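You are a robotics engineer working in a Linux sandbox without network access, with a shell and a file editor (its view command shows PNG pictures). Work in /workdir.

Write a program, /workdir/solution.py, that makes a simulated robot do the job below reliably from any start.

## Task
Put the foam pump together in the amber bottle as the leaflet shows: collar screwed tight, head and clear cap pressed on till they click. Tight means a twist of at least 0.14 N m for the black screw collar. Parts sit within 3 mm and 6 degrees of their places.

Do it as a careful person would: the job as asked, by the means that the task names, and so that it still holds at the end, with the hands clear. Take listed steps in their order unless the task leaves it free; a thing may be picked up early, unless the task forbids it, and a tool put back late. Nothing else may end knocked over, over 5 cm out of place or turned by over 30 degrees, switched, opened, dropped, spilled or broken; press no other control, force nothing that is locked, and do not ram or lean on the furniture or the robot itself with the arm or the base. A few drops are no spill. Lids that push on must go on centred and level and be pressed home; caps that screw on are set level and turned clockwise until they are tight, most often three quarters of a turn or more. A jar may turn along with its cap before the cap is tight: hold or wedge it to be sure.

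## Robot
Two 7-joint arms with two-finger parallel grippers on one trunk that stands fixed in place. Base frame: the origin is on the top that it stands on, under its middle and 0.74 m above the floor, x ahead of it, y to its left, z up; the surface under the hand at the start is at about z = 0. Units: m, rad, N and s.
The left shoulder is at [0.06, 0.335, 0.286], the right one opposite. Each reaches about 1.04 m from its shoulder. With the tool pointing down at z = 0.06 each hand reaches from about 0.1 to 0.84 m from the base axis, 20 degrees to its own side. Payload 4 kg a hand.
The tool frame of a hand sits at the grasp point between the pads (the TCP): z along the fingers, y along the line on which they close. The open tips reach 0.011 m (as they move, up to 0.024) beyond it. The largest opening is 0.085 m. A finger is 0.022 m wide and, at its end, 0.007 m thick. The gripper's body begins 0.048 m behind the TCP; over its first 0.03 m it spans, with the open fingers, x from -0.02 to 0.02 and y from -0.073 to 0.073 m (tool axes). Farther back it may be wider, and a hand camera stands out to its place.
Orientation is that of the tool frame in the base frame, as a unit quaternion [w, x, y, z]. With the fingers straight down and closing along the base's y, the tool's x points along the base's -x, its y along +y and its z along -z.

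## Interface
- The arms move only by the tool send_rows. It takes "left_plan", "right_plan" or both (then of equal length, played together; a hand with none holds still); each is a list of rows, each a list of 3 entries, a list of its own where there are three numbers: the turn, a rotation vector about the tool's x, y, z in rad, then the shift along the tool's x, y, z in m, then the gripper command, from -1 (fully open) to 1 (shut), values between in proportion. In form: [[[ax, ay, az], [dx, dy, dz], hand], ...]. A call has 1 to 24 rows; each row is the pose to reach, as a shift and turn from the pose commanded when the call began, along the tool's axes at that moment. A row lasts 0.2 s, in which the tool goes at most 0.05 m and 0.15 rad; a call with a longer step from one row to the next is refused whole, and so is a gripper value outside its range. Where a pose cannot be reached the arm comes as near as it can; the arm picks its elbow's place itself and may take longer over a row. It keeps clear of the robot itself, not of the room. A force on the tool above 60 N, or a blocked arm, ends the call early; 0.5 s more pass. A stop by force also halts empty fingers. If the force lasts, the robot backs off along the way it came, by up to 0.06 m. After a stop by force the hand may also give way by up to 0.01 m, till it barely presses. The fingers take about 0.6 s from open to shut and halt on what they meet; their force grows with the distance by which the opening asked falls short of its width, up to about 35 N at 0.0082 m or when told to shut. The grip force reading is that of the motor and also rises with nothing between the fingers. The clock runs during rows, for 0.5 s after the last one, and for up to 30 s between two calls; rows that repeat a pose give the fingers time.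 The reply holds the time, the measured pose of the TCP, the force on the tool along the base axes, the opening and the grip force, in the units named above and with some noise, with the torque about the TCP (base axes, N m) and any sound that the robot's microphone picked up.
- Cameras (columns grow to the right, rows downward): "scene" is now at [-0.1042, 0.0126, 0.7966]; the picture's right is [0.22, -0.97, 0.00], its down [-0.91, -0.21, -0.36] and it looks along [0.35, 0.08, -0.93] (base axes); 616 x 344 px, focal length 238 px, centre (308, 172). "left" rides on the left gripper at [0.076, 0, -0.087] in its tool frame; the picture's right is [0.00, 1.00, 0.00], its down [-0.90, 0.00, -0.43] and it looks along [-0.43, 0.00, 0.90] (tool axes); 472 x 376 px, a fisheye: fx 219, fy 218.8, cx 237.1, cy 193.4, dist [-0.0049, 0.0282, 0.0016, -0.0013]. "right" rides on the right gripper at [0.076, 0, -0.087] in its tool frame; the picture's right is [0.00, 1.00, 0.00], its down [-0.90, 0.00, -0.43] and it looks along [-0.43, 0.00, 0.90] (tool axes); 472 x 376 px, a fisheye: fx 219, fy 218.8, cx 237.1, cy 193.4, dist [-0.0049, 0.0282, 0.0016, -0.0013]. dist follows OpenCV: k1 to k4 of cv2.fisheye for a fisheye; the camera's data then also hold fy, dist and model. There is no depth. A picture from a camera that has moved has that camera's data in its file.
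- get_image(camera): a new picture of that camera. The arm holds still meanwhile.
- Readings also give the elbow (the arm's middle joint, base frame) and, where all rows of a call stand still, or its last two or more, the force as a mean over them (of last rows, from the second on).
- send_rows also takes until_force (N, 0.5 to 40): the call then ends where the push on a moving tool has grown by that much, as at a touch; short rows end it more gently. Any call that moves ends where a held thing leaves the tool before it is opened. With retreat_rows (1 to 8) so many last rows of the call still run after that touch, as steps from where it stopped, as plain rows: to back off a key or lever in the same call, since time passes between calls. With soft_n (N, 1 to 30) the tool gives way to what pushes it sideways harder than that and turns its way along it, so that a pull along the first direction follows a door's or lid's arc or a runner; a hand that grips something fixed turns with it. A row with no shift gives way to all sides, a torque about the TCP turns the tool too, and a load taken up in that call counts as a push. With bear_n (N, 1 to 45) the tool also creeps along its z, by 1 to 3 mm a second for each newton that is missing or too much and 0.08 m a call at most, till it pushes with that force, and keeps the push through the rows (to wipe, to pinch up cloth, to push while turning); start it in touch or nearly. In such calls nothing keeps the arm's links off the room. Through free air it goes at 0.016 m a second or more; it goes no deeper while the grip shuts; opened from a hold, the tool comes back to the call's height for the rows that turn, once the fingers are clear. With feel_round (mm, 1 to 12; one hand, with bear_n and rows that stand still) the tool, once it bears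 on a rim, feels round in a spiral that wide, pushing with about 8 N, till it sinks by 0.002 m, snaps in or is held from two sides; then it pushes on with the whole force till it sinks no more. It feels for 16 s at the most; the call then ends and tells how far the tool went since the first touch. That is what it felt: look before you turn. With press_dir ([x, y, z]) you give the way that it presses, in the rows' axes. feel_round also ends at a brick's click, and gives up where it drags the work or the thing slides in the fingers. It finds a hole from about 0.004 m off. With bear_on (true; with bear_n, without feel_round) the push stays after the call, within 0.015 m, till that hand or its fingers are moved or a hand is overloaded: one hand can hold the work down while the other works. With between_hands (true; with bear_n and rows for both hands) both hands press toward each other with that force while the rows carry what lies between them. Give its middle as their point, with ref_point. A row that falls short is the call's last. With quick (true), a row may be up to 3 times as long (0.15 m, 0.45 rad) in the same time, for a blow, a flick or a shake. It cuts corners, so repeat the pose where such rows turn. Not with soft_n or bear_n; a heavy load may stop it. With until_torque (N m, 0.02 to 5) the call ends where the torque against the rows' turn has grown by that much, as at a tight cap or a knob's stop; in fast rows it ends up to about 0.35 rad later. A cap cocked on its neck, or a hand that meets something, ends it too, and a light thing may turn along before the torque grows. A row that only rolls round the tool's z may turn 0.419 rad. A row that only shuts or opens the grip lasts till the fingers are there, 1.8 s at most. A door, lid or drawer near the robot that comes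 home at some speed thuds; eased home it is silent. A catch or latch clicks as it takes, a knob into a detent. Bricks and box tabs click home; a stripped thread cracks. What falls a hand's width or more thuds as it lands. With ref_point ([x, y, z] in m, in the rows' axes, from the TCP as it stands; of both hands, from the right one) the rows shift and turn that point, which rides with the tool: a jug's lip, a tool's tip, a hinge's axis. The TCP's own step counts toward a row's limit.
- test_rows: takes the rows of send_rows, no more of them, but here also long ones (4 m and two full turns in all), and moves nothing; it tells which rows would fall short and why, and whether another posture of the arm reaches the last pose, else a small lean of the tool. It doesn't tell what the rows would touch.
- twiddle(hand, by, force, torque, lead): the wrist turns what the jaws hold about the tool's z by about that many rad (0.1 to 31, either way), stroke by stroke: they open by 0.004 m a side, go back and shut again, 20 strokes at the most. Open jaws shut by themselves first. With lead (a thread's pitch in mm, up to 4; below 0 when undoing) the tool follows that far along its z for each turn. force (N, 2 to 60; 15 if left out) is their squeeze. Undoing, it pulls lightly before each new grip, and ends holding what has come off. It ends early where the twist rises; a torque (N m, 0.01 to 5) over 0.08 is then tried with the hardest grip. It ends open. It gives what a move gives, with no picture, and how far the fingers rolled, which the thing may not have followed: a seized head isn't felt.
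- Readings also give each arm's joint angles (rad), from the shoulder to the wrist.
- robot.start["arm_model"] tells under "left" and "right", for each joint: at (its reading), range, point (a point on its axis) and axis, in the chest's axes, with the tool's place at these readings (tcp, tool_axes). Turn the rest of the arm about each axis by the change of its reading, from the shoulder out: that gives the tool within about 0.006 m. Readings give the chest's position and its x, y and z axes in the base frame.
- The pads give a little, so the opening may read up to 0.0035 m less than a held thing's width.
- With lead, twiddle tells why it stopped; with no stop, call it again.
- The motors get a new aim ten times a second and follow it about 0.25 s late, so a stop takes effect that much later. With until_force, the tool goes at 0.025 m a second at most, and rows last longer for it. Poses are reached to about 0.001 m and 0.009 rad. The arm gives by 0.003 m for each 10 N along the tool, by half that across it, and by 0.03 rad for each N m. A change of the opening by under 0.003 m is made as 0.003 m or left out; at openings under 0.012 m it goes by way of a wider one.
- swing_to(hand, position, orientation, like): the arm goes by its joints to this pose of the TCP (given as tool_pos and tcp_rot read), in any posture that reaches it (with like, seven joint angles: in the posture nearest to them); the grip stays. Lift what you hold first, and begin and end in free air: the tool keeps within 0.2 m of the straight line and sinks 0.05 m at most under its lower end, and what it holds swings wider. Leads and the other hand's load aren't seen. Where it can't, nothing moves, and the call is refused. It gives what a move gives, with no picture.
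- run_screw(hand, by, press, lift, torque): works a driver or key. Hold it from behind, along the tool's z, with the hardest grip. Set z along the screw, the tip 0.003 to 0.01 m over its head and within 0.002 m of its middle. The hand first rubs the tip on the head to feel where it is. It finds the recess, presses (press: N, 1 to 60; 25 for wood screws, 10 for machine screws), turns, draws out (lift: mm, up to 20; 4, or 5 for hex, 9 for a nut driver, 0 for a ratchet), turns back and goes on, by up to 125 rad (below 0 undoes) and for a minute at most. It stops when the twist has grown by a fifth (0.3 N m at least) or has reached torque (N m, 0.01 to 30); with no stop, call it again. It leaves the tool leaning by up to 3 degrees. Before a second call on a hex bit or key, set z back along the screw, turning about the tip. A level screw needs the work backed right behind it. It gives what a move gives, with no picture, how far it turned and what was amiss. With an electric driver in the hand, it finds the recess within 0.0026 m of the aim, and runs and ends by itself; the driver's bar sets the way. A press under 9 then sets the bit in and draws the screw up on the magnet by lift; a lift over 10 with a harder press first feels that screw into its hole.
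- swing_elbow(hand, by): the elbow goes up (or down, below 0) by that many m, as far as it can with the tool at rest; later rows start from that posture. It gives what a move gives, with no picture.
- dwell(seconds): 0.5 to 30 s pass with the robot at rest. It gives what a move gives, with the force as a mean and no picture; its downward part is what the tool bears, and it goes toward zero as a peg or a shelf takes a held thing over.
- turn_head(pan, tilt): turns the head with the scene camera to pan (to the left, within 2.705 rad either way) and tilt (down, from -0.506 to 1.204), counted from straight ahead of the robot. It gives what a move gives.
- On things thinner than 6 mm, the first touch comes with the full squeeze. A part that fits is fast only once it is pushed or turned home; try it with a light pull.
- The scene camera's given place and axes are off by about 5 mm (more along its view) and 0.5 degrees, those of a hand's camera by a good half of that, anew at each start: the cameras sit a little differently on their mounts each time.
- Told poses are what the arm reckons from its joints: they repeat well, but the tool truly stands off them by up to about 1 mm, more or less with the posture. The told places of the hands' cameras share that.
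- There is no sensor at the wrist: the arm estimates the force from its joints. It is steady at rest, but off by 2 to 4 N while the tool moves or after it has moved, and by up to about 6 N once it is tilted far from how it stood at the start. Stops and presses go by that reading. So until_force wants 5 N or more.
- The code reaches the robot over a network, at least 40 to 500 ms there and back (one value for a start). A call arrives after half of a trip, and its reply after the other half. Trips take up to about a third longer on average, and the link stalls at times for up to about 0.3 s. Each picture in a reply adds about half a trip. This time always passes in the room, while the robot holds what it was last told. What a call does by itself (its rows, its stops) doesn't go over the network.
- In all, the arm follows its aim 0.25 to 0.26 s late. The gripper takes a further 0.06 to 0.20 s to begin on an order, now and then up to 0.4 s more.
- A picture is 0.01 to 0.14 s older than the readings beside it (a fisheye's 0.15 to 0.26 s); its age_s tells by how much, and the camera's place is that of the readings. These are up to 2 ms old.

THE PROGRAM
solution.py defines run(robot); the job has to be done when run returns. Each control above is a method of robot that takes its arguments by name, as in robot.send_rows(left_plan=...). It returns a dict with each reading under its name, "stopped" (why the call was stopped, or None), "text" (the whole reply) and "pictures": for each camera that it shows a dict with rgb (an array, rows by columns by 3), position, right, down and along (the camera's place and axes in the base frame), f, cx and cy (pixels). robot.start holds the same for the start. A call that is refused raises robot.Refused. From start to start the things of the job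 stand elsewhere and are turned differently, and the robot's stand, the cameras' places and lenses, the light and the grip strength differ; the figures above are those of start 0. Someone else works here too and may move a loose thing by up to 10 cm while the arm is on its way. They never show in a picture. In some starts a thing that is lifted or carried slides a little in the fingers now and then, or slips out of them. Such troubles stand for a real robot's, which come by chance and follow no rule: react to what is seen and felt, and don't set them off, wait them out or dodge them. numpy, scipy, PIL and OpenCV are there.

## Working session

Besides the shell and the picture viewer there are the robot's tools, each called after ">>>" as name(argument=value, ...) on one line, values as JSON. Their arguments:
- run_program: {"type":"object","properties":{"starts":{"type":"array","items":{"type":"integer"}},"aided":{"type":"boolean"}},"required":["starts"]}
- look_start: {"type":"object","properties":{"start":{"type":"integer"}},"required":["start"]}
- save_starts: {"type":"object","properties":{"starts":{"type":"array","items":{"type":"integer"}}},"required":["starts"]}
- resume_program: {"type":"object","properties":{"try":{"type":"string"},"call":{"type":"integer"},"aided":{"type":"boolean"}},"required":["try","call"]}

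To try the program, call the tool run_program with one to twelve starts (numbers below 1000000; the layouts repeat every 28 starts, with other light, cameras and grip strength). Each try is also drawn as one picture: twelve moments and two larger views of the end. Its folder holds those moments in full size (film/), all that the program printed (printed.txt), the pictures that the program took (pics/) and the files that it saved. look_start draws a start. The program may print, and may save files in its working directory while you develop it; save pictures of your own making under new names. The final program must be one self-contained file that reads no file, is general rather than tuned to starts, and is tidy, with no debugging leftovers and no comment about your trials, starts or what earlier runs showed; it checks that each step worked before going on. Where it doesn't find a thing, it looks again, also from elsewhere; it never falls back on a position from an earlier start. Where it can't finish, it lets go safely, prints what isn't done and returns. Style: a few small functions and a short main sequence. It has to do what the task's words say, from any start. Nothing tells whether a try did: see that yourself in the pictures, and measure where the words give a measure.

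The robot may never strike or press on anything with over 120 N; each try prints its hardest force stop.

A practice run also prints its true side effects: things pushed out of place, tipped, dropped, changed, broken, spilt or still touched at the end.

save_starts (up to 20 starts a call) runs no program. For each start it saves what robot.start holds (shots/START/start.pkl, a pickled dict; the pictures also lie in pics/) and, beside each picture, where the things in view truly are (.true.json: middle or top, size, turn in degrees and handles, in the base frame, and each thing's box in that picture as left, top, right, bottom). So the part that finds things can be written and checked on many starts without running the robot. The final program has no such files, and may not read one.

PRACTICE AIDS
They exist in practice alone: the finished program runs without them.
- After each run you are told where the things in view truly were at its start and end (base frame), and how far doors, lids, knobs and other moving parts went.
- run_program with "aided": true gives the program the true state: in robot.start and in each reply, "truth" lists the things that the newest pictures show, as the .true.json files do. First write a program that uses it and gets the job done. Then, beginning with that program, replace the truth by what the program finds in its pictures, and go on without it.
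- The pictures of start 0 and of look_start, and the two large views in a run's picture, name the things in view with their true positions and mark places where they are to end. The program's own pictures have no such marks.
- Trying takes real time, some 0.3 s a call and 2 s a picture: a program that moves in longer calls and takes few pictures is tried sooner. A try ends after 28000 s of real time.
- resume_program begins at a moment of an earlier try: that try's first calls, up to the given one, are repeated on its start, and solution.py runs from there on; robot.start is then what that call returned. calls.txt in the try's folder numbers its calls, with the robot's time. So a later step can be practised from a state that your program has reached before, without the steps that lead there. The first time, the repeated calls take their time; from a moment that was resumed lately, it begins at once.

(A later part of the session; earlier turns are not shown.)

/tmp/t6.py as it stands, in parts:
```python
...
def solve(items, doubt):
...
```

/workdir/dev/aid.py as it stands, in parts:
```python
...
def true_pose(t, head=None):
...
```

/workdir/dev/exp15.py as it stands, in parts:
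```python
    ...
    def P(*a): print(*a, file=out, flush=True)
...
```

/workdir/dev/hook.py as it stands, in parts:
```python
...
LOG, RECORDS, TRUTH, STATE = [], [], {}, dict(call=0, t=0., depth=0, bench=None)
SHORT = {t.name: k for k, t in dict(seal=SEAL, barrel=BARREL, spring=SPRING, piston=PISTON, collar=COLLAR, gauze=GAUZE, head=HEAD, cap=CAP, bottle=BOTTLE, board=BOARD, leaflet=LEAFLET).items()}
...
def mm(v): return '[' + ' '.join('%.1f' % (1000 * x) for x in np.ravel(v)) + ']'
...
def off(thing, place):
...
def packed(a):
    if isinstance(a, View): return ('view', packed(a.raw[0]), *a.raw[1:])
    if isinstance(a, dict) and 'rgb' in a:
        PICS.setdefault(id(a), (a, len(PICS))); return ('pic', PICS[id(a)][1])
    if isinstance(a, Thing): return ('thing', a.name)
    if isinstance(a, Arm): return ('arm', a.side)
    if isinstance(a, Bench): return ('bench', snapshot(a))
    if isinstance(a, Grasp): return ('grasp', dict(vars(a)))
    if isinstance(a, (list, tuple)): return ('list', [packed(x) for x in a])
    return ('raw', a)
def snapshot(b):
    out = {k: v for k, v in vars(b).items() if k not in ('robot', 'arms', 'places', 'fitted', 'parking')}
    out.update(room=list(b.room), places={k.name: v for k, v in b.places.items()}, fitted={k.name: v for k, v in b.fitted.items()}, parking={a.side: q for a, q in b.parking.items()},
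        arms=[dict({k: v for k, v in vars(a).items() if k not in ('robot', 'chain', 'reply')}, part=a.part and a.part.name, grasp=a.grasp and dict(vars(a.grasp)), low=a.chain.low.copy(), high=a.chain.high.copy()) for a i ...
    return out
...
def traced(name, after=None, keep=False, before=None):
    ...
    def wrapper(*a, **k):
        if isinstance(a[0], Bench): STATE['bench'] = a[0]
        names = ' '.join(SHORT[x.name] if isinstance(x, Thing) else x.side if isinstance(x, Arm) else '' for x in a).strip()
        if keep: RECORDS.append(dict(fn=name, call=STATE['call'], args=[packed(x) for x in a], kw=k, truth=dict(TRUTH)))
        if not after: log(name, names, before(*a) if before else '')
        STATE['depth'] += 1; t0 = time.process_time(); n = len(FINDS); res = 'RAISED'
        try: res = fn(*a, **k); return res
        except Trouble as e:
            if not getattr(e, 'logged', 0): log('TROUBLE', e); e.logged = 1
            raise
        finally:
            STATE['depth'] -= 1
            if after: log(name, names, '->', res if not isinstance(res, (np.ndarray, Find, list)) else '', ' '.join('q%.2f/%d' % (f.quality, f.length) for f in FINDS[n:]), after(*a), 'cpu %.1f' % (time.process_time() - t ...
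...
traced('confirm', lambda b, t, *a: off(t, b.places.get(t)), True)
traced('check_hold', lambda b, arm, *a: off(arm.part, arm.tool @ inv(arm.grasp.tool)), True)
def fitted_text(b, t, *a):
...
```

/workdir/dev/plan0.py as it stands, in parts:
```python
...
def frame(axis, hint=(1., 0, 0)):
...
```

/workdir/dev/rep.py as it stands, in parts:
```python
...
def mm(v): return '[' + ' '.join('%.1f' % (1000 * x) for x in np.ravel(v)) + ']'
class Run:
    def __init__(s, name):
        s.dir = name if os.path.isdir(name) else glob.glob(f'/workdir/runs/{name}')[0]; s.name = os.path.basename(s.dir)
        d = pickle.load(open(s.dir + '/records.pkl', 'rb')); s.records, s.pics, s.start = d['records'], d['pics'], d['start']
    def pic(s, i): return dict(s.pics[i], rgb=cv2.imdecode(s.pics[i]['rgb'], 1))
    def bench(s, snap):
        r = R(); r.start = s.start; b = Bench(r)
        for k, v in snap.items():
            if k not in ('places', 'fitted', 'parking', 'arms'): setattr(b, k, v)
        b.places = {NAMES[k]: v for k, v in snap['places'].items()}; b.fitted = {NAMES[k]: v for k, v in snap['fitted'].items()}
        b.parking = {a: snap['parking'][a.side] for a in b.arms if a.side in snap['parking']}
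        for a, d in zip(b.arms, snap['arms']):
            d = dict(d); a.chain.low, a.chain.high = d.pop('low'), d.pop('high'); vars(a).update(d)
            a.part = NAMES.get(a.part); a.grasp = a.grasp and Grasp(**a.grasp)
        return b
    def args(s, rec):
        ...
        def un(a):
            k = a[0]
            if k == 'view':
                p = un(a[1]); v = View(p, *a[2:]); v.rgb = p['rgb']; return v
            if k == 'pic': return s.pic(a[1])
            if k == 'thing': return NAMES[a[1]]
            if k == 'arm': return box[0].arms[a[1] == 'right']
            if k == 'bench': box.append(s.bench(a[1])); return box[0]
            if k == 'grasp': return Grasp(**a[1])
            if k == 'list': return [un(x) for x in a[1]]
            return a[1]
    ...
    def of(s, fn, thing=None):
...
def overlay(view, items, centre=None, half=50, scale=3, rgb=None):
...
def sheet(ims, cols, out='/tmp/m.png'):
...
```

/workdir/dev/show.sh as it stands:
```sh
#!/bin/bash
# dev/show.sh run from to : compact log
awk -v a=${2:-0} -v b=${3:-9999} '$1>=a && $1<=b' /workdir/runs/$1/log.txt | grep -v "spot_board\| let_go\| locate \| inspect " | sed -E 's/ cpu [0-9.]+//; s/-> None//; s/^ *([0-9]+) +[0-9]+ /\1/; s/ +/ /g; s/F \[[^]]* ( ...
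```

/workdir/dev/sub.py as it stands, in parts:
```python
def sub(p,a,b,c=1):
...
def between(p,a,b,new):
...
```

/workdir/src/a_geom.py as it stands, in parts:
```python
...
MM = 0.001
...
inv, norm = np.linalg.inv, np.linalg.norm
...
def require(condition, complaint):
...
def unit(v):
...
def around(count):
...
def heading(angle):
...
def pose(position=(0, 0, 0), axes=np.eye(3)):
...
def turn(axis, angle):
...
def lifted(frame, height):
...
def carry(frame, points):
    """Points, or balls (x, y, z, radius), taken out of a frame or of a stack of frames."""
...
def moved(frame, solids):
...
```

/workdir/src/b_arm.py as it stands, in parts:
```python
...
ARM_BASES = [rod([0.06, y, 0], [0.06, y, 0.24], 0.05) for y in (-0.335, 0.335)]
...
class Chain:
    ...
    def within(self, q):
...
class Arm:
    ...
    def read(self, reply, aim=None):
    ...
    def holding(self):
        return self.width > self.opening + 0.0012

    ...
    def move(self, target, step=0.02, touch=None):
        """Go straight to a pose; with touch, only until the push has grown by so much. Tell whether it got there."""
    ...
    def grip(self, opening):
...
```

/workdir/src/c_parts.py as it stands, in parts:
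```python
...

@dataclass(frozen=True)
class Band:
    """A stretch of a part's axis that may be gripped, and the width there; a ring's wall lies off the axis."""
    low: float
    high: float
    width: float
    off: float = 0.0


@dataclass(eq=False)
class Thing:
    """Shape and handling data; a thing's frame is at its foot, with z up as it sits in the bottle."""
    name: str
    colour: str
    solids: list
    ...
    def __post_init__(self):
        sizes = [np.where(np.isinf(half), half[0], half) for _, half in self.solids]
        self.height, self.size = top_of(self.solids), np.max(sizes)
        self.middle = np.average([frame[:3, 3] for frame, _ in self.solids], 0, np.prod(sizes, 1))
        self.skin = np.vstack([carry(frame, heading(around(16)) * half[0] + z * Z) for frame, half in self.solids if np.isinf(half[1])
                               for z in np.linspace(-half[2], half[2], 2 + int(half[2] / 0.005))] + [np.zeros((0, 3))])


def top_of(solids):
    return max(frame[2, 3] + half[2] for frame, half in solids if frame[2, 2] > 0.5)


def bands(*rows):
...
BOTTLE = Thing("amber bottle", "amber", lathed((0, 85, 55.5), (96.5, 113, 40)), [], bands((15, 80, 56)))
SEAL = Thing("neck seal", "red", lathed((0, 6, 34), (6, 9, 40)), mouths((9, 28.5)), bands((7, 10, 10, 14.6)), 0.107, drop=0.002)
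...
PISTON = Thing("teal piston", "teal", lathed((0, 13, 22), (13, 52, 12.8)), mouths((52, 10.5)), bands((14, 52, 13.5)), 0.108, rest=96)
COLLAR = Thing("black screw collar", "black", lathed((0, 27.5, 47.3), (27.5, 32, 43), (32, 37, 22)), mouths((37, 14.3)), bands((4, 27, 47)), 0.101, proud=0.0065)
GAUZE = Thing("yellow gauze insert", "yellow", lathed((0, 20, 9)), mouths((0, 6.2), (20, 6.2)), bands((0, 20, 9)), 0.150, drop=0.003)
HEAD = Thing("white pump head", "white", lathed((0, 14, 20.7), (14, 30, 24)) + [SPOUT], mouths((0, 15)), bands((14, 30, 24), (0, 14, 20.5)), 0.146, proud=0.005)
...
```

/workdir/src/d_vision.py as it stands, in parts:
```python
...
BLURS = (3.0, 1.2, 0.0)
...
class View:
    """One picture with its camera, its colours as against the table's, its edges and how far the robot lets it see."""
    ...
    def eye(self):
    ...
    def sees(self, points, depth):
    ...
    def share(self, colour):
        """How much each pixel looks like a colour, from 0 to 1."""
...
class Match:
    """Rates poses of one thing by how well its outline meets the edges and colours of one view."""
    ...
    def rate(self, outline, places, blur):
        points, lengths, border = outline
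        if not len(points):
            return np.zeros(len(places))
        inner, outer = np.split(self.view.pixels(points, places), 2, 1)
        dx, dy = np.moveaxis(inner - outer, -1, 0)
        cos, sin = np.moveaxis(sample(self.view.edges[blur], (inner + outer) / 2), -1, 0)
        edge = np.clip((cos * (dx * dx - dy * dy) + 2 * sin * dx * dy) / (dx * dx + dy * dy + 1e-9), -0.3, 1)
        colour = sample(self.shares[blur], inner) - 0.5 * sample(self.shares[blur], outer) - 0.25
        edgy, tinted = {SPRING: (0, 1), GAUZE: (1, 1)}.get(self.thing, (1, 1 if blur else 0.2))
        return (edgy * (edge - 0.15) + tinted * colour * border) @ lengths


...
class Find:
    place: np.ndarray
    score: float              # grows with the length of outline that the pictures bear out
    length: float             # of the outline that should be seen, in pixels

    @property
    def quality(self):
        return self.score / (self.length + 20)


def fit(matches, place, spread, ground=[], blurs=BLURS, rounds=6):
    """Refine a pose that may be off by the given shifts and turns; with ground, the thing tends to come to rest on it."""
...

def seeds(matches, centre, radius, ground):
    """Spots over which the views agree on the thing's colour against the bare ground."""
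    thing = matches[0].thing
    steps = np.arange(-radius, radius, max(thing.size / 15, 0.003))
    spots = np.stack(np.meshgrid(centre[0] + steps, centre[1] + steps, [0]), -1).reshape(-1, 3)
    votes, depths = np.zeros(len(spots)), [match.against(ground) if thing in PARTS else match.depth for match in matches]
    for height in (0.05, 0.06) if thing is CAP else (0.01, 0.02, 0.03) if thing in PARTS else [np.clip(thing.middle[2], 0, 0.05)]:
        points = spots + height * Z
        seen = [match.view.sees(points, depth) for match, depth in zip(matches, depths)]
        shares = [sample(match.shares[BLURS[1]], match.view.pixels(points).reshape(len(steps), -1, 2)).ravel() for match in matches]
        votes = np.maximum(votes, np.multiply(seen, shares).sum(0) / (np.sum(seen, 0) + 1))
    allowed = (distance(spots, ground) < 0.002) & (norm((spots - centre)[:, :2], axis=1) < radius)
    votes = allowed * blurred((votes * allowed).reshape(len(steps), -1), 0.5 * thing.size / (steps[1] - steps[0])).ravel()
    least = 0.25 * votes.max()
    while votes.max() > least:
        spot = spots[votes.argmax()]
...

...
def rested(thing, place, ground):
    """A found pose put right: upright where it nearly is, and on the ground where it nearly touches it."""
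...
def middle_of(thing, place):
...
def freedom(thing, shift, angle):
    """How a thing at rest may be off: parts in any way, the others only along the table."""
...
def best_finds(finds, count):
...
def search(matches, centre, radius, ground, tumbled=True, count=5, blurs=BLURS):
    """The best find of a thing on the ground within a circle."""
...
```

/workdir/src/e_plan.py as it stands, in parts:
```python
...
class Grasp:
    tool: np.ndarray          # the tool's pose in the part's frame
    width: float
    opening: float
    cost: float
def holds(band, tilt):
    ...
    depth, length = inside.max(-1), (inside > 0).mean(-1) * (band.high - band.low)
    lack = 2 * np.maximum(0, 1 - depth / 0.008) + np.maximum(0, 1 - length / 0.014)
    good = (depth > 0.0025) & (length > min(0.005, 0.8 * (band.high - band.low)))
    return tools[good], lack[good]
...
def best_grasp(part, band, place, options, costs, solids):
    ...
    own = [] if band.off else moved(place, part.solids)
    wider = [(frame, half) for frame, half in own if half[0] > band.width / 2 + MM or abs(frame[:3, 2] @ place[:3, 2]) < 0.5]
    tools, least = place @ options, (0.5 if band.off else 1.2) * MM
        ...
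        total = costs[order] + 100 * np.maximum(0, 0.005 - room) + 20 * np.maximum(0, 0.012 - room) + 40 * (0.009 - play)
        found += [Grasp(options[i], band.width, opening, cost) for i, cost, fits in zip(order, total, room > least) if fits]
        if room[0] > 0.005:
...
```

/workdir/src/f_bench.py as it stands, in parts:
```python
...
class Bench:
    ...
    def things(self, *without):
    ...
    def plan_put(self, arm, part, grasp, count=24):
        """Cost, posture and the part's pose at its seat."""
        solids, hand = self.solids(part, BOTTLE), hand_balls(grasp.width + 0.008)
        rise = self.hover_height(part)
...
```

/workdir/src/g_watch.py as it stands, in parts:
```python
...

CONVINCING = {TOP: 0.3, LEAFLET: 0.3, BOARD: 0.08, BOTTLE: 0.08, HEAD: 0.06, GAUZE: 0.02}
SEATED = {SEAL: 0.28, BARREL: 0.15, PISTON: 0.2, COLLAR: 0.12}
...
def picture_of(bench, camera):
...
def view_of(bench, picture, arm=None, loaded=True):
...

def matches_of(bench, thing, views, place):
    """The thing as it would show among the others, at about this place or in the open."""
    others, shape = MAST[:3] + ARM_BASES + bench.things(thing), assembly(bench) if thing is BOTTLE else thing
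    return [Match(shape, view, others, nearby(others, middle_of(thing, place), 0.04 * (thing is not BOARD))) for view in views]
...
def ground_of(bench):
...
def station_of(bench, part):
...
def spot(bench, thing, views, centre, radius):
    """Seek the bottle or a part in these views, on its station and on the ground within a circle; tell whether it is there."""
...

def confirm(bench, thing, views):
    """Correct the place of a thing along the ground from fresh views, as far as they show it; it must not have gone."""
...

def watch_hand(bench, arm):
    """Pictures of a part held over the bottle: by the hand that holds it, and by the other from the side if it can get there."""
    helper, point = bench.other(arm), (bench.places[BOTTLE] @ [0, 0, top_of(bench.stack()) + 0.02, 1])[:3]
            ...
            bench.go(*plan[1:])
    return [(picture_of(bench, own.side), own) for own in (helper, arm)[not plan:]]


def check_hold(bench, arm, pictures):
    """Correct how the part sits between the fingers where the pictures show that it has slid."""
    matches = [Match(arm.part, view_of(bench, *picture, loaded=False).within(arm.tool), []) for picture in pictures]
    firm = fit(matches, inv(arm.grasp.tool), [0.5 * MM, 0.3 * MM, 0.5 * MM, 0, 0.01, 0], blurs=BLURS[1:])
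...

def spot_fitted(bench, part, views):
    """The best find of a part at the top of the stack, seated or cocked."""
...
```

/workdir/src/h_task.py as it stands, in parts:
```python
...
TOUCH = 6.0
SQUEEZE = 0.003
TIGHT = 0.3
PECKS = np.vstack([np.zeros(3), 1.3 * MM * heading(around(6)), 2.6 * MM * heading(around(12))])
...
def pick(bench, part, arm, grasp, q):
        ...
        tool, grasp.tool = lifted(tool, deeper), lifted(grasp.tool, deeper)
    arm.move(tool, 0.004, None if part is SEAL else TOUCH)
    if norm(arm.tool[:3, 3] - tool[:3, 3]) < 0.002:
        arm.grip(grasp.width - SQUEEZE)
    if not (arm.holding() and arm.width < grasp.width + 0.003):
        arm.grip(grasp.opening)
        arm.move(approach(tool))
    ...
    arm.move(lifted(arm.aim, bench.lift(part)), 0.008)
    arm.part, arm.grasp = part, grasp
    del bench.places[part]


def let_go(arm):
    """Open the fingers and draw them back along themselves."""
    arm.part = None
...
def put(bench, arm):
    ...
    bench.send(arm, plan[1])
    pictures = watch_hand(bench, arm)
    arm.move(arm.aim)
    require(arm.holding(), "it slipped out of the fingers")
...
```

```bash
cd /workdir && dev/show.sh 051_start24 140 260 140 | grep -v " spot \|watch_hand\|grip" | head -34; echo; awk '/add head/{f=1} f' runs/051_start19/log.txt | grep -v "spot_board\| locate" | sed -E 's/ cpu [0-9.]+//; s/ +/ /g' | cut -c1-140 | head -22; grep -h "spot_fitted" runs/051_start{19,24}/log.txt | cut -c12-110
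```

```text
147 check_hold right q0.21/421 q0.21/424 [0.0 0.0 0.4] tilt 0/0
147 confirm bottle q0.20/1415 [-0.4 1.6 -0.5] tilt 0/0
150 move right touch 6.0 True at [198.0 168.2 160.0] short [-0.6 0.6 1.5] Fz 5.9 w [14.0]
159 confirm bottle q0.19/1680 [-0.9 0.7 -0.5] tilt 0/0
159 spot_fitted piston -> q0.40/262 [-1.7 -1.0 0.2] tilt 3/0 true [0.199, 0.167, 0.134]
159add collar 
163 pick collar right g0.1 tilt -0 vert 0 h 22 op 9
167 confirm collar q0.33/682 [-0.1 -0.1 -0.5] tilt 0/0
169 move right touch 6.0 True at [191.9 -55.1 42.7] short [0.0 -0.0 0.3] Fz 2.5 w [64.8]
171 put right 
184 check_hold right q0.21/1187 q0.21/1188 [0.3 -0.5 0.2] tilt 0/0
184 confirm bottle q0.17/1265 [-0.2 0.2 -0.5] tilt 0/0
187 move right touch 6.0 True at [199.2 166.6 140.9] short [0.4 0.4 2.0] Fz 7.3 w [47.6]
205 confirm bottle q0.22/1870 [-0.1 -0.2 -0.5] tilt 0/0
205 spot_fitted collar -> q0.24/1212 [-0.1 -0.2 0.2] tilt 0/0 true [0.2, 0.167, 0.126]
205 screw_tight 
214 confirm bottle q0.16/1473 [-2.2 -0.1 -0.5] tilt 0/0
216 move left touch 6.0 True at [191.7 165.7 37.7] short [-0.6 0.2 -0.2] Fz 1.7 w [85.2]
217 twist_collar 
224 confirm bottle q0.19/984 [-0.4 -1.3 -0.5] tilt 0/0
226 move right touch 6.0 True at [199.6 167.1 137.4] short [0.0 0.4 -0.5] Fz 2.3 w [70.8]
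227 TRUTH moved collar [0.2, 0.168, 0.126] -> [0.2, 0.168, 0.119] tilt 0
227 STOP twiddle the twist at the wrist rose to the torque asked for
227 twiddle {'stopped': 'the twist at the wrist rose to the torque asked for', 't': 686.9, 'fingers rolled': 13.003, 'strokes': 7} [0.1999, 
239 confirm bottle q0.19/1805 [-0.0 -1.0 -0.5] tilt 0/0
239 spot_fitted collar -> q0.22/1137 [0.2 -1.1 1.4] tilt 1/0 true [0.2, 0.168, 0.119]
239add gauze 
243 pick gauze left g0.6 tilt -0 vert 0 h 22 op 9
252 confirm gauze q0.28/75 [-0.0 -0.1 -0.0] tilt 0/0
254 move left touch 6.0 True at [111.8 -124.8 57.1] short [-0.2 0.3 -0.4] Fz -0.3 w [26.4]
256 put left 

 269 812 add head 
 273 826 spot head -> True q0.24/398 [3.5 0.9 -2.3] tilt 88/88
 273 826 pick head left g2.4 tilt 90 vert 15 h 26 op 9
 274 834 grip left [42.0] -> [42.0] gf 0.1 F [ 0.1 0.1 -1.1]
 276 838 confirm head -> None q0.30/293 [4.3 0.5 -2.3] tilt 88/88
 278 842 move left touch 6.0 True at [55.4 -145.1 31.6] short [-0.4 -0.3 -0.1] F [-0.6 -0.2 1.5] w [42.0]
 279 843 grip left [21.0] -> [30.7] gf 48.2 F [-0.4 -0.5 1.5]
 280 844 TRUTH moved head [0.06, -0.156, 0.011] -> [0.057, -0.156, 0.011] tilt 90
 280 844 grip left [42.0] -> [42.4] gf 0.1 F [-0.6 -0.4 1.2]
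 281 846 TROUBLE the fingers did not get hold of it
 281 846 recover 
 288 865 spot bottle -> True q0.23/1866 [-0.4 0.2 -0.5] tilt 0/0
 292 876 spot head -> True q0.35/417 [1.0 -0.1 -1.0] tilt 89/90
 292 876 pick head left g2.4 tilt 90 vert 15 h 24 op 9
 293 884 grip left [42.0] -> [42.4] gf 0.0 F [-0.8 0.6 -0.8]
 295 888 confirm head -> None q0.29/333 [0.5 0.7 -1.0] tilt 89/90
 297 893 move left touch 6.0 True at [56.3 -146.2 31.4] short [0.2 0.4 -0.0] F [-0.1 0.8 -0.5] w [42.4]
 298 894 grip left [21.0] -> [30.7] gf 45.7 F [ 0.2 0.6 -0.4]
 299 895 TRUTH moved head [0.061, -0.157, 0.011] -> [0.058, -0.156, 0.011] tilt 90
 299 895 grip left [42.0] -> [42.4] gf 0.1 F [ 0.1 0.5 -0.7]
 300 897 TROUBLE the fingers did not get hold of it
 300 897 recover 
  spot_fitted seal ->   q0.61/667 [1.8 0.7 -0.7] tilt 1/0 true [0.197, 0.151, 0.112] cpu 0.1
  spot_fitted barrel ->   q0.38/814 [0.4 1.4 -0.4] tilt 1/0 true [0.197, 0.151, 0.069] cpu 0.1
  spot_fitted spring ->   q0.25/96 [5.1 -2.9 9.1] tilt 11/0 true [0.197, 0.151, 0.092] cpu 0.1
  spot_fitted piston ->   q0.39/273 [0.2 0.0 0.2] tilt 2/0 true [0.198, 0.151, 0.134] cpu 0.1
  spot_fitted collar ->   q0.20/1144 [-0.4 0.5 -0.5] tilt 1/0 true [0.197, 0.151, 0.126] cpu 0.1
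  spot_fitted collar ->   q0.28/1188 [1.3 0.2 1.1] tilt 1/0 true [0.197, 0.151, 0.119] cpu 0.1
  spot_fitted gauze ->   q0.33/156 [-0.2 1.0 -0.1] tilt 2/0 true [0.198, 0.151, 0.16] cpu 0.1
  spot_fitted seal ->   q0.64/669 [0.2 0.1 -2.2] tilt 1/0 true [0.199, 0.166, 0.112] cpu 0.1
  spot_fitted barrel ->   q0.33/681 [-1.0 -0.6 -1.3] tilt 1/0 true [0.199, 0.167, 0.069] cpu 0.1
  spot_fitted spring ->   q0.14/121 [4.4 3.6 21.3] tilt 7/0 true [0.2, 0.167, 0.092] cpu 0.1
  spot_fitted piston ->   q0.40/262 [-1.7 -1.0 0.2] tilt 3/0 true [0.199, 0.167, 0.134] cpu 0.1
  spot_fitted collar ->   q0.24/1212 [-0.1 -0.2 0.2] tilt 0/0 true [0.2, 0.167, 0.126] cpu 0.1
  spot_fitted collar ->   q0.22/1137 [0.2 -1.1 1.4] tilt 1/0 true [0.2, 0.168, 0.119] cpu 0.1
  spot_fitted gauze ->   q0.32/127 [-1.2 -1.9 -6.3] tilt 10/0 true [0.2, 0.168, 0.16] cpu 0.4
  spot_fitted gauze ->   q0.35/271 [0.4 -0.7 -11.7] tilt 1/0 true [0.2, 0.168, 0.16] cpu 0.1
```

```bash
cd /workdir && cat > /tmp/t8.py <<'E'
exec(open('/workdir/dev/rep.py').read())
r = Run('051_start19'); ims = []
for rec in r.of('confirm', HEAD)[:2]:
    b, th, views = r.args(rec); P = b.places[HEAD]; print(P[:3, :3], rec['truth'][HEAD.name])
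    prev = [x for x in r.of('spot', HEAD) if x['call'] < rec['call']][-1]
    for v in r.args(prev)[2] + views: ims.append(overlay(v, [(HEAD, P)], middle_of(HEAD, P), 33, 5))
r = Run('051_start24')
b, th, views = r.args(r.of('spot_fitted', GAUZE)[1]); G = lifted(b.places[BOTTLE], GAUZE.seat)
for v in views[:3]:
    ims.append(overlay(v, [(GAUZE, G)], middle_of(GAUZE, G), 33, 5))
for v in views[:3]:
    ims.append(overlay(v, [], middle_of(GAUZE, G), 33, 5, rgb=np.uint8(255 * np.dstack([v.share('yellow')] * 3))))
sheet(ims, 3)
E
python3 /tmp/t8.py
```

```text
[[ 0.321 -0.946  0.033]
 [ 0.017  0.04   0.999]
 [-0.947 -0.321  0.029]] {'name': 'white pump head', 'centre': [0.057, -0.156, 0.011], 'size': [0.024, 0.031, 0.03], 'yaw': -177.0, 'tilt': 88, 'foot_top_z': [-0.005, 0.027]}
[[-0.842 -0.531  0.091]
 [ 0.089  0.029  0.996]
 [-0.532  0.847  0.022]] {'name': 'white pump head', 'centre': [0.057, -0.156, 0.011], 'size': [0.024, 0.031, 0.03], 'yaw': 175.0, 'tilt': 90, 'foot_top_z': [-0.007, 0.028]}
```

View /tmp/m.png

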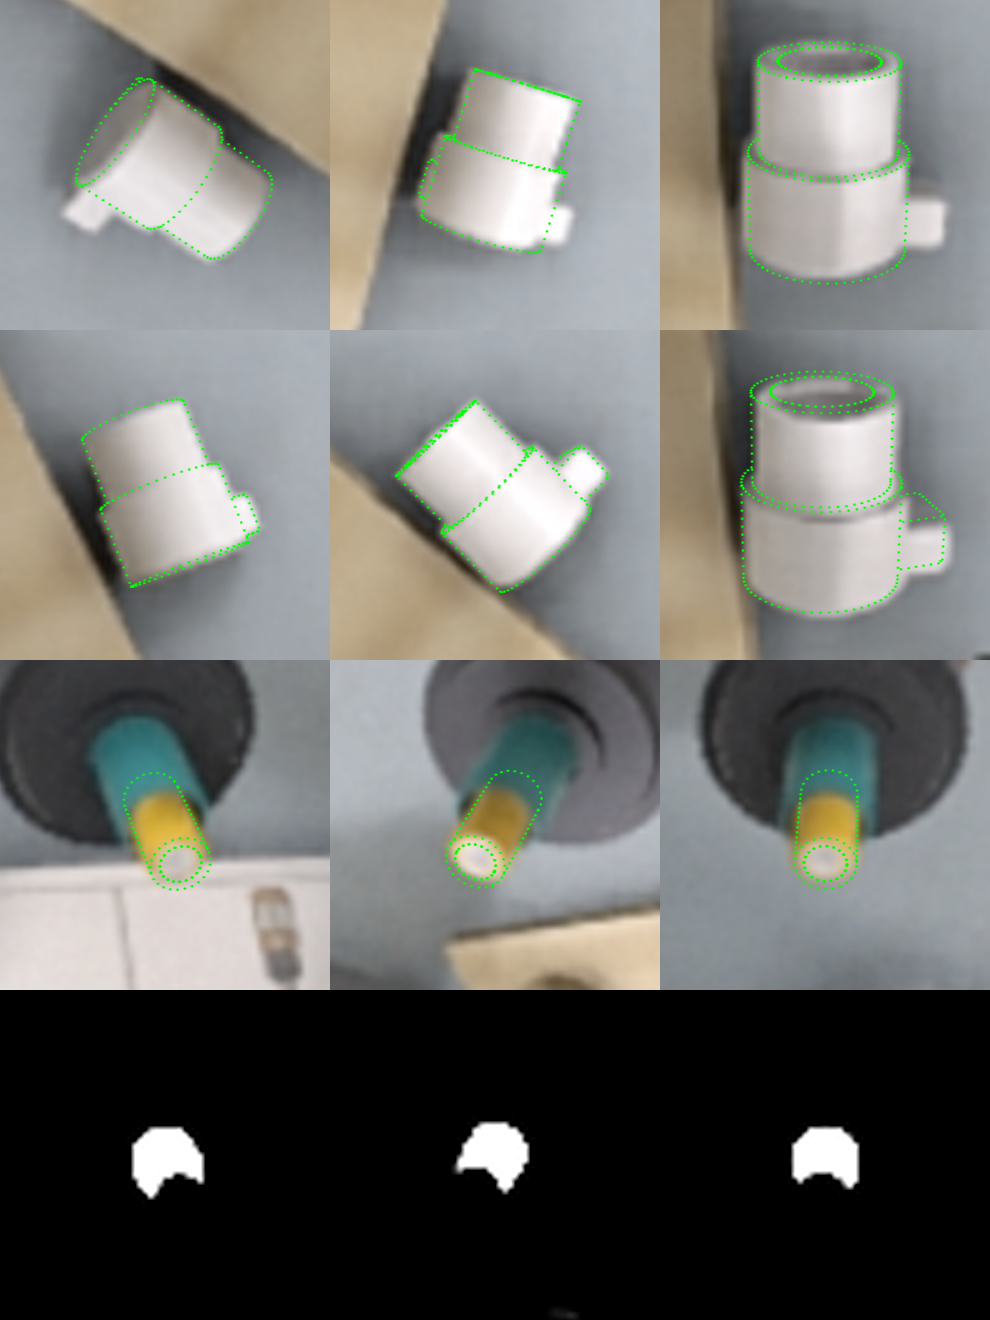

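```bash
cd /workdir && cat > /tmp/t9.py <<'E'
exec(open('/workdir/dev/rep.py').read())
for name in ('051_start19', '051_start24', '051_start2', '051_start4'):
  r = Run(name)
  for rec in r.of('spot', HEAD)[:4]:
    b, th, views, c, rad = r.args(rec); ground = ground_of(b)
    ms = matches_of(b, HEAD, views, station_of(b, HEAD))
    f = search(ms, c, rad, ground, count=3); P = rested(HEAD, f.place, ground)
    roll0 = np.arctan2(P[2, 1], -P[2, 0]); P = P @ turn(Z, -roll0)
    s = [fit(ms, P @ turn(Z, a), freedom(HEAD, MM, 0.03), ground, BLURS[1:], 3).score for a in around(18)]
    print(name, rec['call'], len(views), 'roll %.0f' % np.degrees(roll0), np.round(np.array(s) - s[0]).astype(int), round(s[0]))
E
python3 /tmp/t9.py
```

```text
051_start19 19 6 roll 64 [  0   4  -4   7  13  -8 -23 -30 -31 -37 -17 -23 -41 -40 -36 -30 -14  -7] 120
051_start19 273 2 roll 65 [  0   4   2  16 -11   3  -3 -34 -23   0   7 -10 -25 -13 -24 -37 -10   6] 92
051_start19 292 2 roll 57 [  0  -3   7  24  14   6  -2  -7   3  -3  -9 -22 -26 -29 -18 -16  -3  -2] 130
051_start19 310 2 roll 54 [  0   3  12  19  14   1  -7 -10 -16   0 -19 -19 -26 -31 -21 -12  -3  -2] 117
051_start24 25 6 roll 55 [  0   6   5   9  -6 -13 -23 -38 -39 -18 -11   7  -3 -30 -24 -24 -10  -3] 81
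051_start2 19 6 roll 55 [  0   1   1   1 -11 -21 -32 -32 -30 -15  -9  -8 -21 -23 -24 -17 -10  -4] 88
051_start4 20 6 roll 40 [  0  -5  32  11   6   7   1  -3  -3  -6  -4 -11 -11  -9 -14 -12  -9  -4] 71
```

```bash
cd /workdir && python3 - <<'E'
exec(open('dev/sub.py').read())
# parts
between('src/c_parts.py', '@dataclass(frozen=True)', '@dataclass(eq=False)', '''@dataclass(frozen=True)
class Band:
    """A stretch of a part's axis that may be gripped, and the width there; a ring's wall lies off the axis."""
    low: float
    high: float
    width: float
    off: float = 0.0

    @property
    def squeeze(self):
        return 0.0017 if self.off else 0.003      # the finger inside a ring would wedge in a harder grip


''')
between('src/c_parts.py', "        self.skin = ", "\n\ndef top_of", '''        self.skin = np.vstack([carry(frame, skin_of(half)) for frame, half in self.solids])


def skin_of(half):
    """Points all over a rod's side, or a block's corners."""
    if np.isfinite(half[1]):
        return np.array(list(itertools.product((-1, 1), repeat=3))) * half
    return np.vstack([heading(around(16)) * half[0] + z * Z for z in np.linspace(-half[2], half[2], 2 + int(half[2] / 0.005))])
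''')
sub('src/c_parts.py', "bands((4, 27, 47)), 0.101", "bands((4, 27, 46.7)), 0.101")
# arm
sub('src/b_arm.py', "        return self.width > self.opening + 0.0012", "        return self.width > self.opening + max(0.0003, self.grasp.band.squeeze - 0.0018)")
# planning
sub('src/e_plan.py', "    width: float\n    opening", "    band: Band\n    opening")
sub('src/e_plan.py', "Grasp(options[i], band.width, opening, cost)", "Grasp(options[i], band, opening, cost)")
sub('src/e_plan.py', "or abs(frame[:3, 2] @ place[:3, 2]) < 0.5]", "or np.isfinite(half[1])]")
sub('src/e_plan.py', "+ np.maximum(0, 1 - length / 0.014)\n", "+ np.maximum(0, 1 - length / 0.014) + np.maximum(0, 3 - length / 0.002)\n")
import re
for f in ('src/f_bench.py', 'src/h_task.py'):
    s = open(f).read(); open(f, 'w').write(s.replace('grasp.width', 'grasp.band.width'))
for f in ('dev/hook.py', 'dev/plantest.py'):
    s = open(f).read(); open(f, 'w').write(s.replace('g.width', 'g.band.width'))
sub('dev/hook.py', "return ('grasp', dict(vars(a)))", "return ('grasp', dict(vars(a), band=vars(a.band)))")
sub('dev/hook.py', "a.grasp and dict(vars(a.grasp))", "a.grasp and dict(vars(a.grasp), band=vars(a.grasp.band))")
sub('dev/rep.py', "a.grasp = a.grasp and Grasp(**a.grasp)", "a.grasp = a.grasp and grasp_of(a.grasp)")
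sub('dev/rep.py', "return Grasp(**a[1])", "return grasp_of(a[1])")
sub('dev/rep.py', "class Run:", "def grasp_of(d): return Grasp(d['tool'], Band(**d['band']) if 'band' in d else Band(0, 0, d['width']), d['opening'], d['cost'])\nclass Run:")
# vision
sub('src/d_vision.py', "GAUZE: (1, 1)}", "GAUZE: (0.35, 1)}")
sub('src/d_vision.py', """    length: float             # of the outline that should be seen, in pixels
""", """    length: float             # of the outline that should be seen, in pixels
    misses: list = ()         # how far beside this place each view shows it
""")
sub('src/d_vision.py', "def seeds(matches", '''def triangulate(matches, place, doubt):
    """Shift a pose toward the lines of sight on which the views show the thing, as far as the doubt along each axis allows."""
    weight, pull, sights = np.diag(1 / np.square(doubt)), np.zeros(3), []
    for match in matches:
        find, ray = fit([match], place, [0.0015] * 3 + [0] * 3, blurs=BLURS[1:]), unit(middle_of(match.thing, place) - match.view.eye)
        across, shift = (np.eye(3) - np.outer(ray, ray)) * (find.quality > 0.1), (find.place - place)[:3, 3]
        trust = across * min(1, find.score / 40) / 0.0007 ** 2
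        weight, pull, sights = weight + trust, pull + trust @ shift, sights + [(find.score, find.length, across, shift)]
    move, (scores, lengths, _, _) = np.linalg.solve(weight, pull), zip(*sights)
    return Find(pose(move) @ place, sum(scores), sum(lengths), [across @ (shift - move) for *_, across, shift in sights])


def line_up(views, find):
    """Take out each camera's own small error, so that all views show a find just where it is."""
    for view, miss in zip(views, find.misses):
        view.within(pose(miss))


def seeds(matches''')
between('src/g_watch.py', "def confirm(", "def watch_hand(", '''def confirm(bench, thing, views, screens=[]):
    """Correct the place of a thing along the ground from fresh views, as far as they show it; it must not have gone."""
    place = bench.places[thing]
    find = triangulate(matches_of(bench, thing, views, place, screens), place, [0.002, 0.002, 0.001 if views[1:] else 0.0004])
    if find.length > 60:
        require(convincing(thing, find), f"the {thing.name} is no longer where it was")
        line_up(views, find)
        level = (place - find.place)[2, 3]
        line_up(views, replace(find, misses=[-level * Z] * len(views)))
        bench.places[thing] = lifted(find.place, level)


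''')
sub('src/g_watch.py', "def matches_of(bench, thing, views, place):", "def matches_of(bench, thing, views, place, screens=[]):")
sub('src/g_watch.py', "MAST[:3] + ARM_BASES + bench.things(thing), assembly", "MAST[:3] + ARM_BASES + bench.things(thing) + screens, assembly")
sub('src/g_watch.py', '"""Pictures of a part held', '"""Views of a part held')
sub('src/g_watch.py', "[(picture_of(bench, own.side), own) for own", "[view_of(bench, picture_of(bench, own.side), own, loaded=False) for own")
between('src/g_watch.py', "def check_hold(", "def spot_fitted(", '''def check_hold(arm, views):
    """Correct how the part sits between the fingers, and line the views up on it."""
    matches, doubt = [Match(arm.part, view.within(arm.tool), []) for view in views], [0.001, 0.0003, 0.001]
    find = triangulate(matches, inv(arm.grasp.tool), doubt)
    slid = best_finds([fit(matches, find.place, [0.004, 0, 0.004, 0, 0.12, 0], blurs=(BLURS[1], *BLURS[1:])) for _ in range(3)], 1)[0]
    slid = triangulate(matches, slid.place, doubt)
    if slid.score > 1.5 * find.score + 10:
        find = slid
    if convincing(arm.part, find):
        arm.grasp.tool = inv(find.place)
        line_up(views, find)
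    for view in views:
        view.within(inv(arm.tool))


''')
sub('src/g_watch.py', "BOARD: 0.08, BOTTLE: 0.08, HEAD: 0.06, GAUZE: 0.02}", "BOARD: 0.08, HEAD: 0.06}")
# task
sub('src/h_task.py', "SQUEEZE = 0.003\n", "")
sub('src/h_task.py', """    arm.move(tool, 0.004, None if part is SEAL else TOUCH)
    if norm(arm.tool[:3, 3] - tool[:3, 3]) < 0.002:
        arm.grip(grasp.band.width - SQUEEZE)
""", """    arm.move(tool, 0.004, None if part is SEAL else TOUCH)
    arm.grasp = grasp
    if norm(arm.tool[:3, 3] - tool[:3, 3]) < 0.002:
        arm.grip(grasp.band.width - grasp.band.squeeze)
""")
sub('src/h_task.py', "    arm.part, arm.grasp = part, grasp\n", "    arm.part = part\n")
sub('src/h_task.py', """    pictures = watch_hand(bench, arm)
""", """    views = watch_hand(bench, arm)
""")
sub('src/h_task.py', """    check_hold(bench, arm, pictures)
    confirm(bench, BOTTLE, [view_of(bench, *picture) for picture in pictures])
""", """    check_hold(arm, views)
    confirm(bench, BOTTLE, views, moved(arm.tool @ inv(arm.grasp.tool), part.solids))
""")
sub('src/h_task.py', """    let_go(arm)
    bench.fitted[part]""", """    if part is SEAL:      # sliding deeper frees the inner finger if the ring clings to it
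        arm.grip(0.0135)
        arm.move(lifted(arm.tool, -0.015), 0.002, 30)
    let_go(arm)
    bench.fitted[part]""")
# hook
sub('dev/hook.py', "traced('check_hold', lambda b, arm, *a:", "traced('check_hold', lambda arm, *a:")
sub('dev/hook.py', "args=[packed(x) for x in a], kw=k", "args=[packed(x) for x in (a if isinstance(a[0], Bench) else (STATE['bench'], *a))], kw=k")
sub('dev/hook.py', "return ('view', packed(a.raw[0]), *a.raw[1:])", "return ('view', packed(a.raw[0]), *a.raw[1:], a.frame.copy())")
sub('dev/hook.py', "    if isinstance(a, (list, tuple)): return", "    if isinstance(a, list): return")
sub('dev/rep.py', "v = View(p, *a[2:]); v.rgb = p['rgb']; return v", "v = View(p, *a[2:4]); v.rgb = p['rgb']; v.frame = a[4] if len(a) > 4 else v.frame; return v")
E
cat > /tmp/t10.py <<'E'
exec(open('/workdir/dev/rep.py').read())
for name in sys.argv[1:]:
  r = Run(name)
  for rec in r.of('check_hold'):
    b, arm, pics = r.args(rec); T = rec['truth']; views = [view_of(b, p, o, loaded=False) for p, o in pics]; g0 = arm.grasp.tool
    log = []; tri = triangulate
    def triangulate(*a): log.append(tri(*a)); return log[-1]
    check_hold(arm, views); P = arm.tool @ inv(arm.grasp.tool)
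    confirm(b, BOTTLE, views, moved(P, arm.part.solids)); triangulate = tri
    e = (b.places[BOTTLE][:3, 3] - T[BOTTLE.name]['centre']) - ((P @ [0, 0, arm.part.height / 2, 1])[:3] - T[arm.part.name]['centre'])
    print(name, SHORT[arm.part.name], 'rel', mm(e[:2]), off(arm.part, P, T), ' '.join('%.0f/%d' % (f.score, f.length) for f in log))
  for rec in r.of('spot_fitted'):
    b, part, views = r.args(rec); confirm(b, BOTTLE, views); f = spot_fitted(b, part, views)
    print('   fitted', SHORT[part.name], 'q%.2f/%d' % (f.quality, f.length), off(part, f.place, rec['truth']), off(BOTTLE, b.places[BOTTLE], rec['truth']))
  for rec in r.of('spot', GAUZE)[:3]:
    b, th, views, c, rad = r.args(rec); cv = convincing; fs = []
    def convincing(t, f): fs.append(f); return cv(t, f)
    spot(b, th, views, c, rad); convincing = cv; print('   spot gauze q%.2f/%d' % (fs[0].quality, fs[0].length), off(th, fs[0].place, rec['truth']))
E
export OMP_NUM_THREADS=1; python3 /tmp/t10.py 051_start24 051_start4 > /tmp/a.txt & python3 /tmp/t10.py 051_start19 051_start2 > /tmp/b.txt; wait; cat /tmp/a.txt /tmp/b.txt
```

```text
051_start24 seal rel [0.1 -0.2] [-0.4 0.6 -0.8] tilt 0/0 138/500 120/464 244/788
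051_start24 barrel rel [-0.6 -0.3] [0.8 -0.0 -0.1] tilt 0/0 240/1062 243/1067 394/996
051_start24 spring rel [0.1 0.4] [0.2 -0.0 0.7] tilt 0/1 71/196 61/173 369/1398
051_start24 piston rel [-0.5 0.7] [0.1 0.3 -0.5] tilt 0/0 106/404 107/399 337/1393
051_start24 collar rel [-0.4 1.5] [0.2 -0.7 -0.9] tilt 0/0 266/1202 288/1195 274/1310
051_start24 gauze rel [0.1 0.1] [-0.7 -0.6 1.2] tilt 0/1 29/117 49/110 398/1453
   fitted seal q0.64/696 [0.4 -0.1 -0.5] tilt 1/0 [0.6 -0.1 -0.5] tilt 0/0
   fitted barrel q0.38/810 [0.1 -0.1 0.6] tilt 1/0 [0.6 0.5 -0.5] tilt 0/0
   fitted spring q0.15/128 [6.6 1.2 23.6] tilt 10/0 [0.6 0.4 -0.5] tilt 0/0
   fitted piston q0.41/259 [-0.6 -0.2 -0.8] tilt 1/0 [-0.6 1.1 -0.5] tilt 0/0
   fitted collar q0.25/1212 [-0.1 -0.2 -0.1] tilt 0/0 [-0.2 -0.2 -0.5] tilt 0/0
   fitted collar q0.25/1133 [-0.2 -0.8 0.1] tilt 1/0 [-0.1 -0.9 -0.5] tilt 0/0
   fitted gauze q0.30/122 [0.5 -0.5 -9.6] tilt 0/0 [0.4 -0.5 -0.5] tilt 0/0
   fitted gauze q0.30/240 [0.7 -0.5 -10.0] tilt 1/0 [0.4 -0.6 -0.5] tilt 0/0
   spot gauze q0.04/232 [5.0 0.2 -0.0] tilt 0/0
   spot gauze q0.11/124 [3.9 1.6 -0.0] tilt 0/0
051_start4 seal rel [-1.5 0.4] [0.2 0.5 0.9] tilt 0/0 124/384 119/335 257/778
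   fitted seal q0.13/612 [-12.7 6.9 -69.9] tilt 6/32 [0.5 2.1 -0.5] tilt 0/0
   fitted seal q0.16/1268 [-25.8 -558.8 -224.8] tilt 1/57 [0.3 0.9 -0.5] tilt 0/0
   spot gauze q0.00/0 [0.1 -0.7 -17.6] tilt 0/0
051_start19 seal rel [0.3 -0.6] [0.4 0.8 -0.2] tilt 0/1 172/489 174/493 245/783
051_start19 barrel rel [0.3 -0.6] [-0.0 0.0 -0.7] tilt 0/0 250/993 257/1000 351/967
051_start19 spring rel [-1.1 -0.5] [0.8 0.5 1.5] tilt 0/1 81/205 80/206 315/1365
051_start19 piston rel [-0.6 -0.2] [1.0 -0.6 -0.2] tilt 0/1 168/451 172/456 352/1678
051_start19 collar rel [0.2 -1.3] [0.4 0.9 0.5] tilt 0/0 266/1155 275/1146 318/1305
051_start19 gauze rel [2.0 0.9] [-1.4 -0.6 -0.7] tilt 39/2 33/105 66/142 405/1484
   fitted seal q0.61/667 [1.8 0.7 -0.7] tilt 1/0 [1.7 -0.1 -0.5] tilt 0/0
   fitted barrel q0.37/815 [0.5 1.2 0.0] tilt 1/0 [0.2 0.1 -0.5] tilt 0/0
   fitted spring q0.29/96 [10.2 0.1 14.0] tilt 24/0 [0.6 -0.6 -0.5] tilt 0/0
   fitted piston q0.40/270 [0.5 0.2 -0.5] tilt 1/0 [1.6 -0.8 -0.5] tilt 0/0
   fitted collar q0.20/1150 [-0.4 0.5 -0.4] tilt 1/0 [-0.1 0.5 -0.5] tilt 0/0
   fitted collar q0.29/1185 [1.3 0.2 0.6] tilt 1/0 [1.3 0.1 -0.5] tilt 0/0
   fitted gauze q0.27/119 [-1.0 1.3 -13.3] tilt 3/0 [-0.2 1.1 -0.5] tilt 0/0
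   spot gauze q0.08/296 [6.2 3.5 0.0] tilt 0/0
   spot gauze q0.10/129 [0.3 0.6 -0.0] tilt 0/0
051_start2 seal rel [0.7 -0.6] [0.1 0.5 -1.3] tilt 0/1 152/463 153/469 276/795
051_start2 barrel rel [-0.6 1.4] [0.0 0.3 -0.1] tilt 0/1 191/1199 208/1227 175/512
   fitted seal q0.63/688 [-0.3 -0.7 -1.4] tilt 1/0 [-0.2 -0.7 -0.5] tilt 0/0
   fitted barrel q0.28/791 [2.4 -4.0 -2.1] tilt 7/12 [-1.1 -1.0 -0.5] tilt 0/0
   fitted barrel q0.35/1626 [0.1 -2.9 -2.5] tilt 10/12 [-0.0 -0.9 -0.5] tilt 0/0
   spot gauze q0.10/236 [5.1 -1.0 -0.0] tilt 0/0
```

```bash
cd /workdir && cat > /tmp/t8.py <<'E'
exec(open('/workdir/dev/rep.py').read())
ims = []; sh = []
for name in ('051_start24', '051_start19', '051_start2'):
    r = Run(name)
    for rec in (r.of('spot', GAUZE)[:2] + r.of('confirm', GAUZE)[:1])[:3]:
        b, th, views = r.args(rec)[:3]; G = true_pose(rec['truth'][GAUZE.name])
        vs = [v for v in views if v.sees(middle_of(GAUZE, G)[None], v.free)[0]]
        for v in vs[:1 + (rec['fn'] == 'spot' and name != '051_start2')][:2]:
            ims.append(overlay(v, [(GAUZE, G)], middle_of(GAUZE, G), 20, 5))
            sh.append(overlay(v, [], middle_of(GAUZE, G), 20, 5, rgb=np.uint8(255 * np.dstack([v.share('yellow'), v.share('wood'), np.maximum(v.share('white'), v.share('paper'))]))))
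ims, sh = ims[:12], sh[:12]; pad = [0 * ims[0]] * (12 - len(ims)); ims += pad; sh += pad
sheet(ims[:6] + sh[:6] + ims[6:] + sh[6:], 6)
E
python3 /tmp/t8.py
```

```text
(no output)
```

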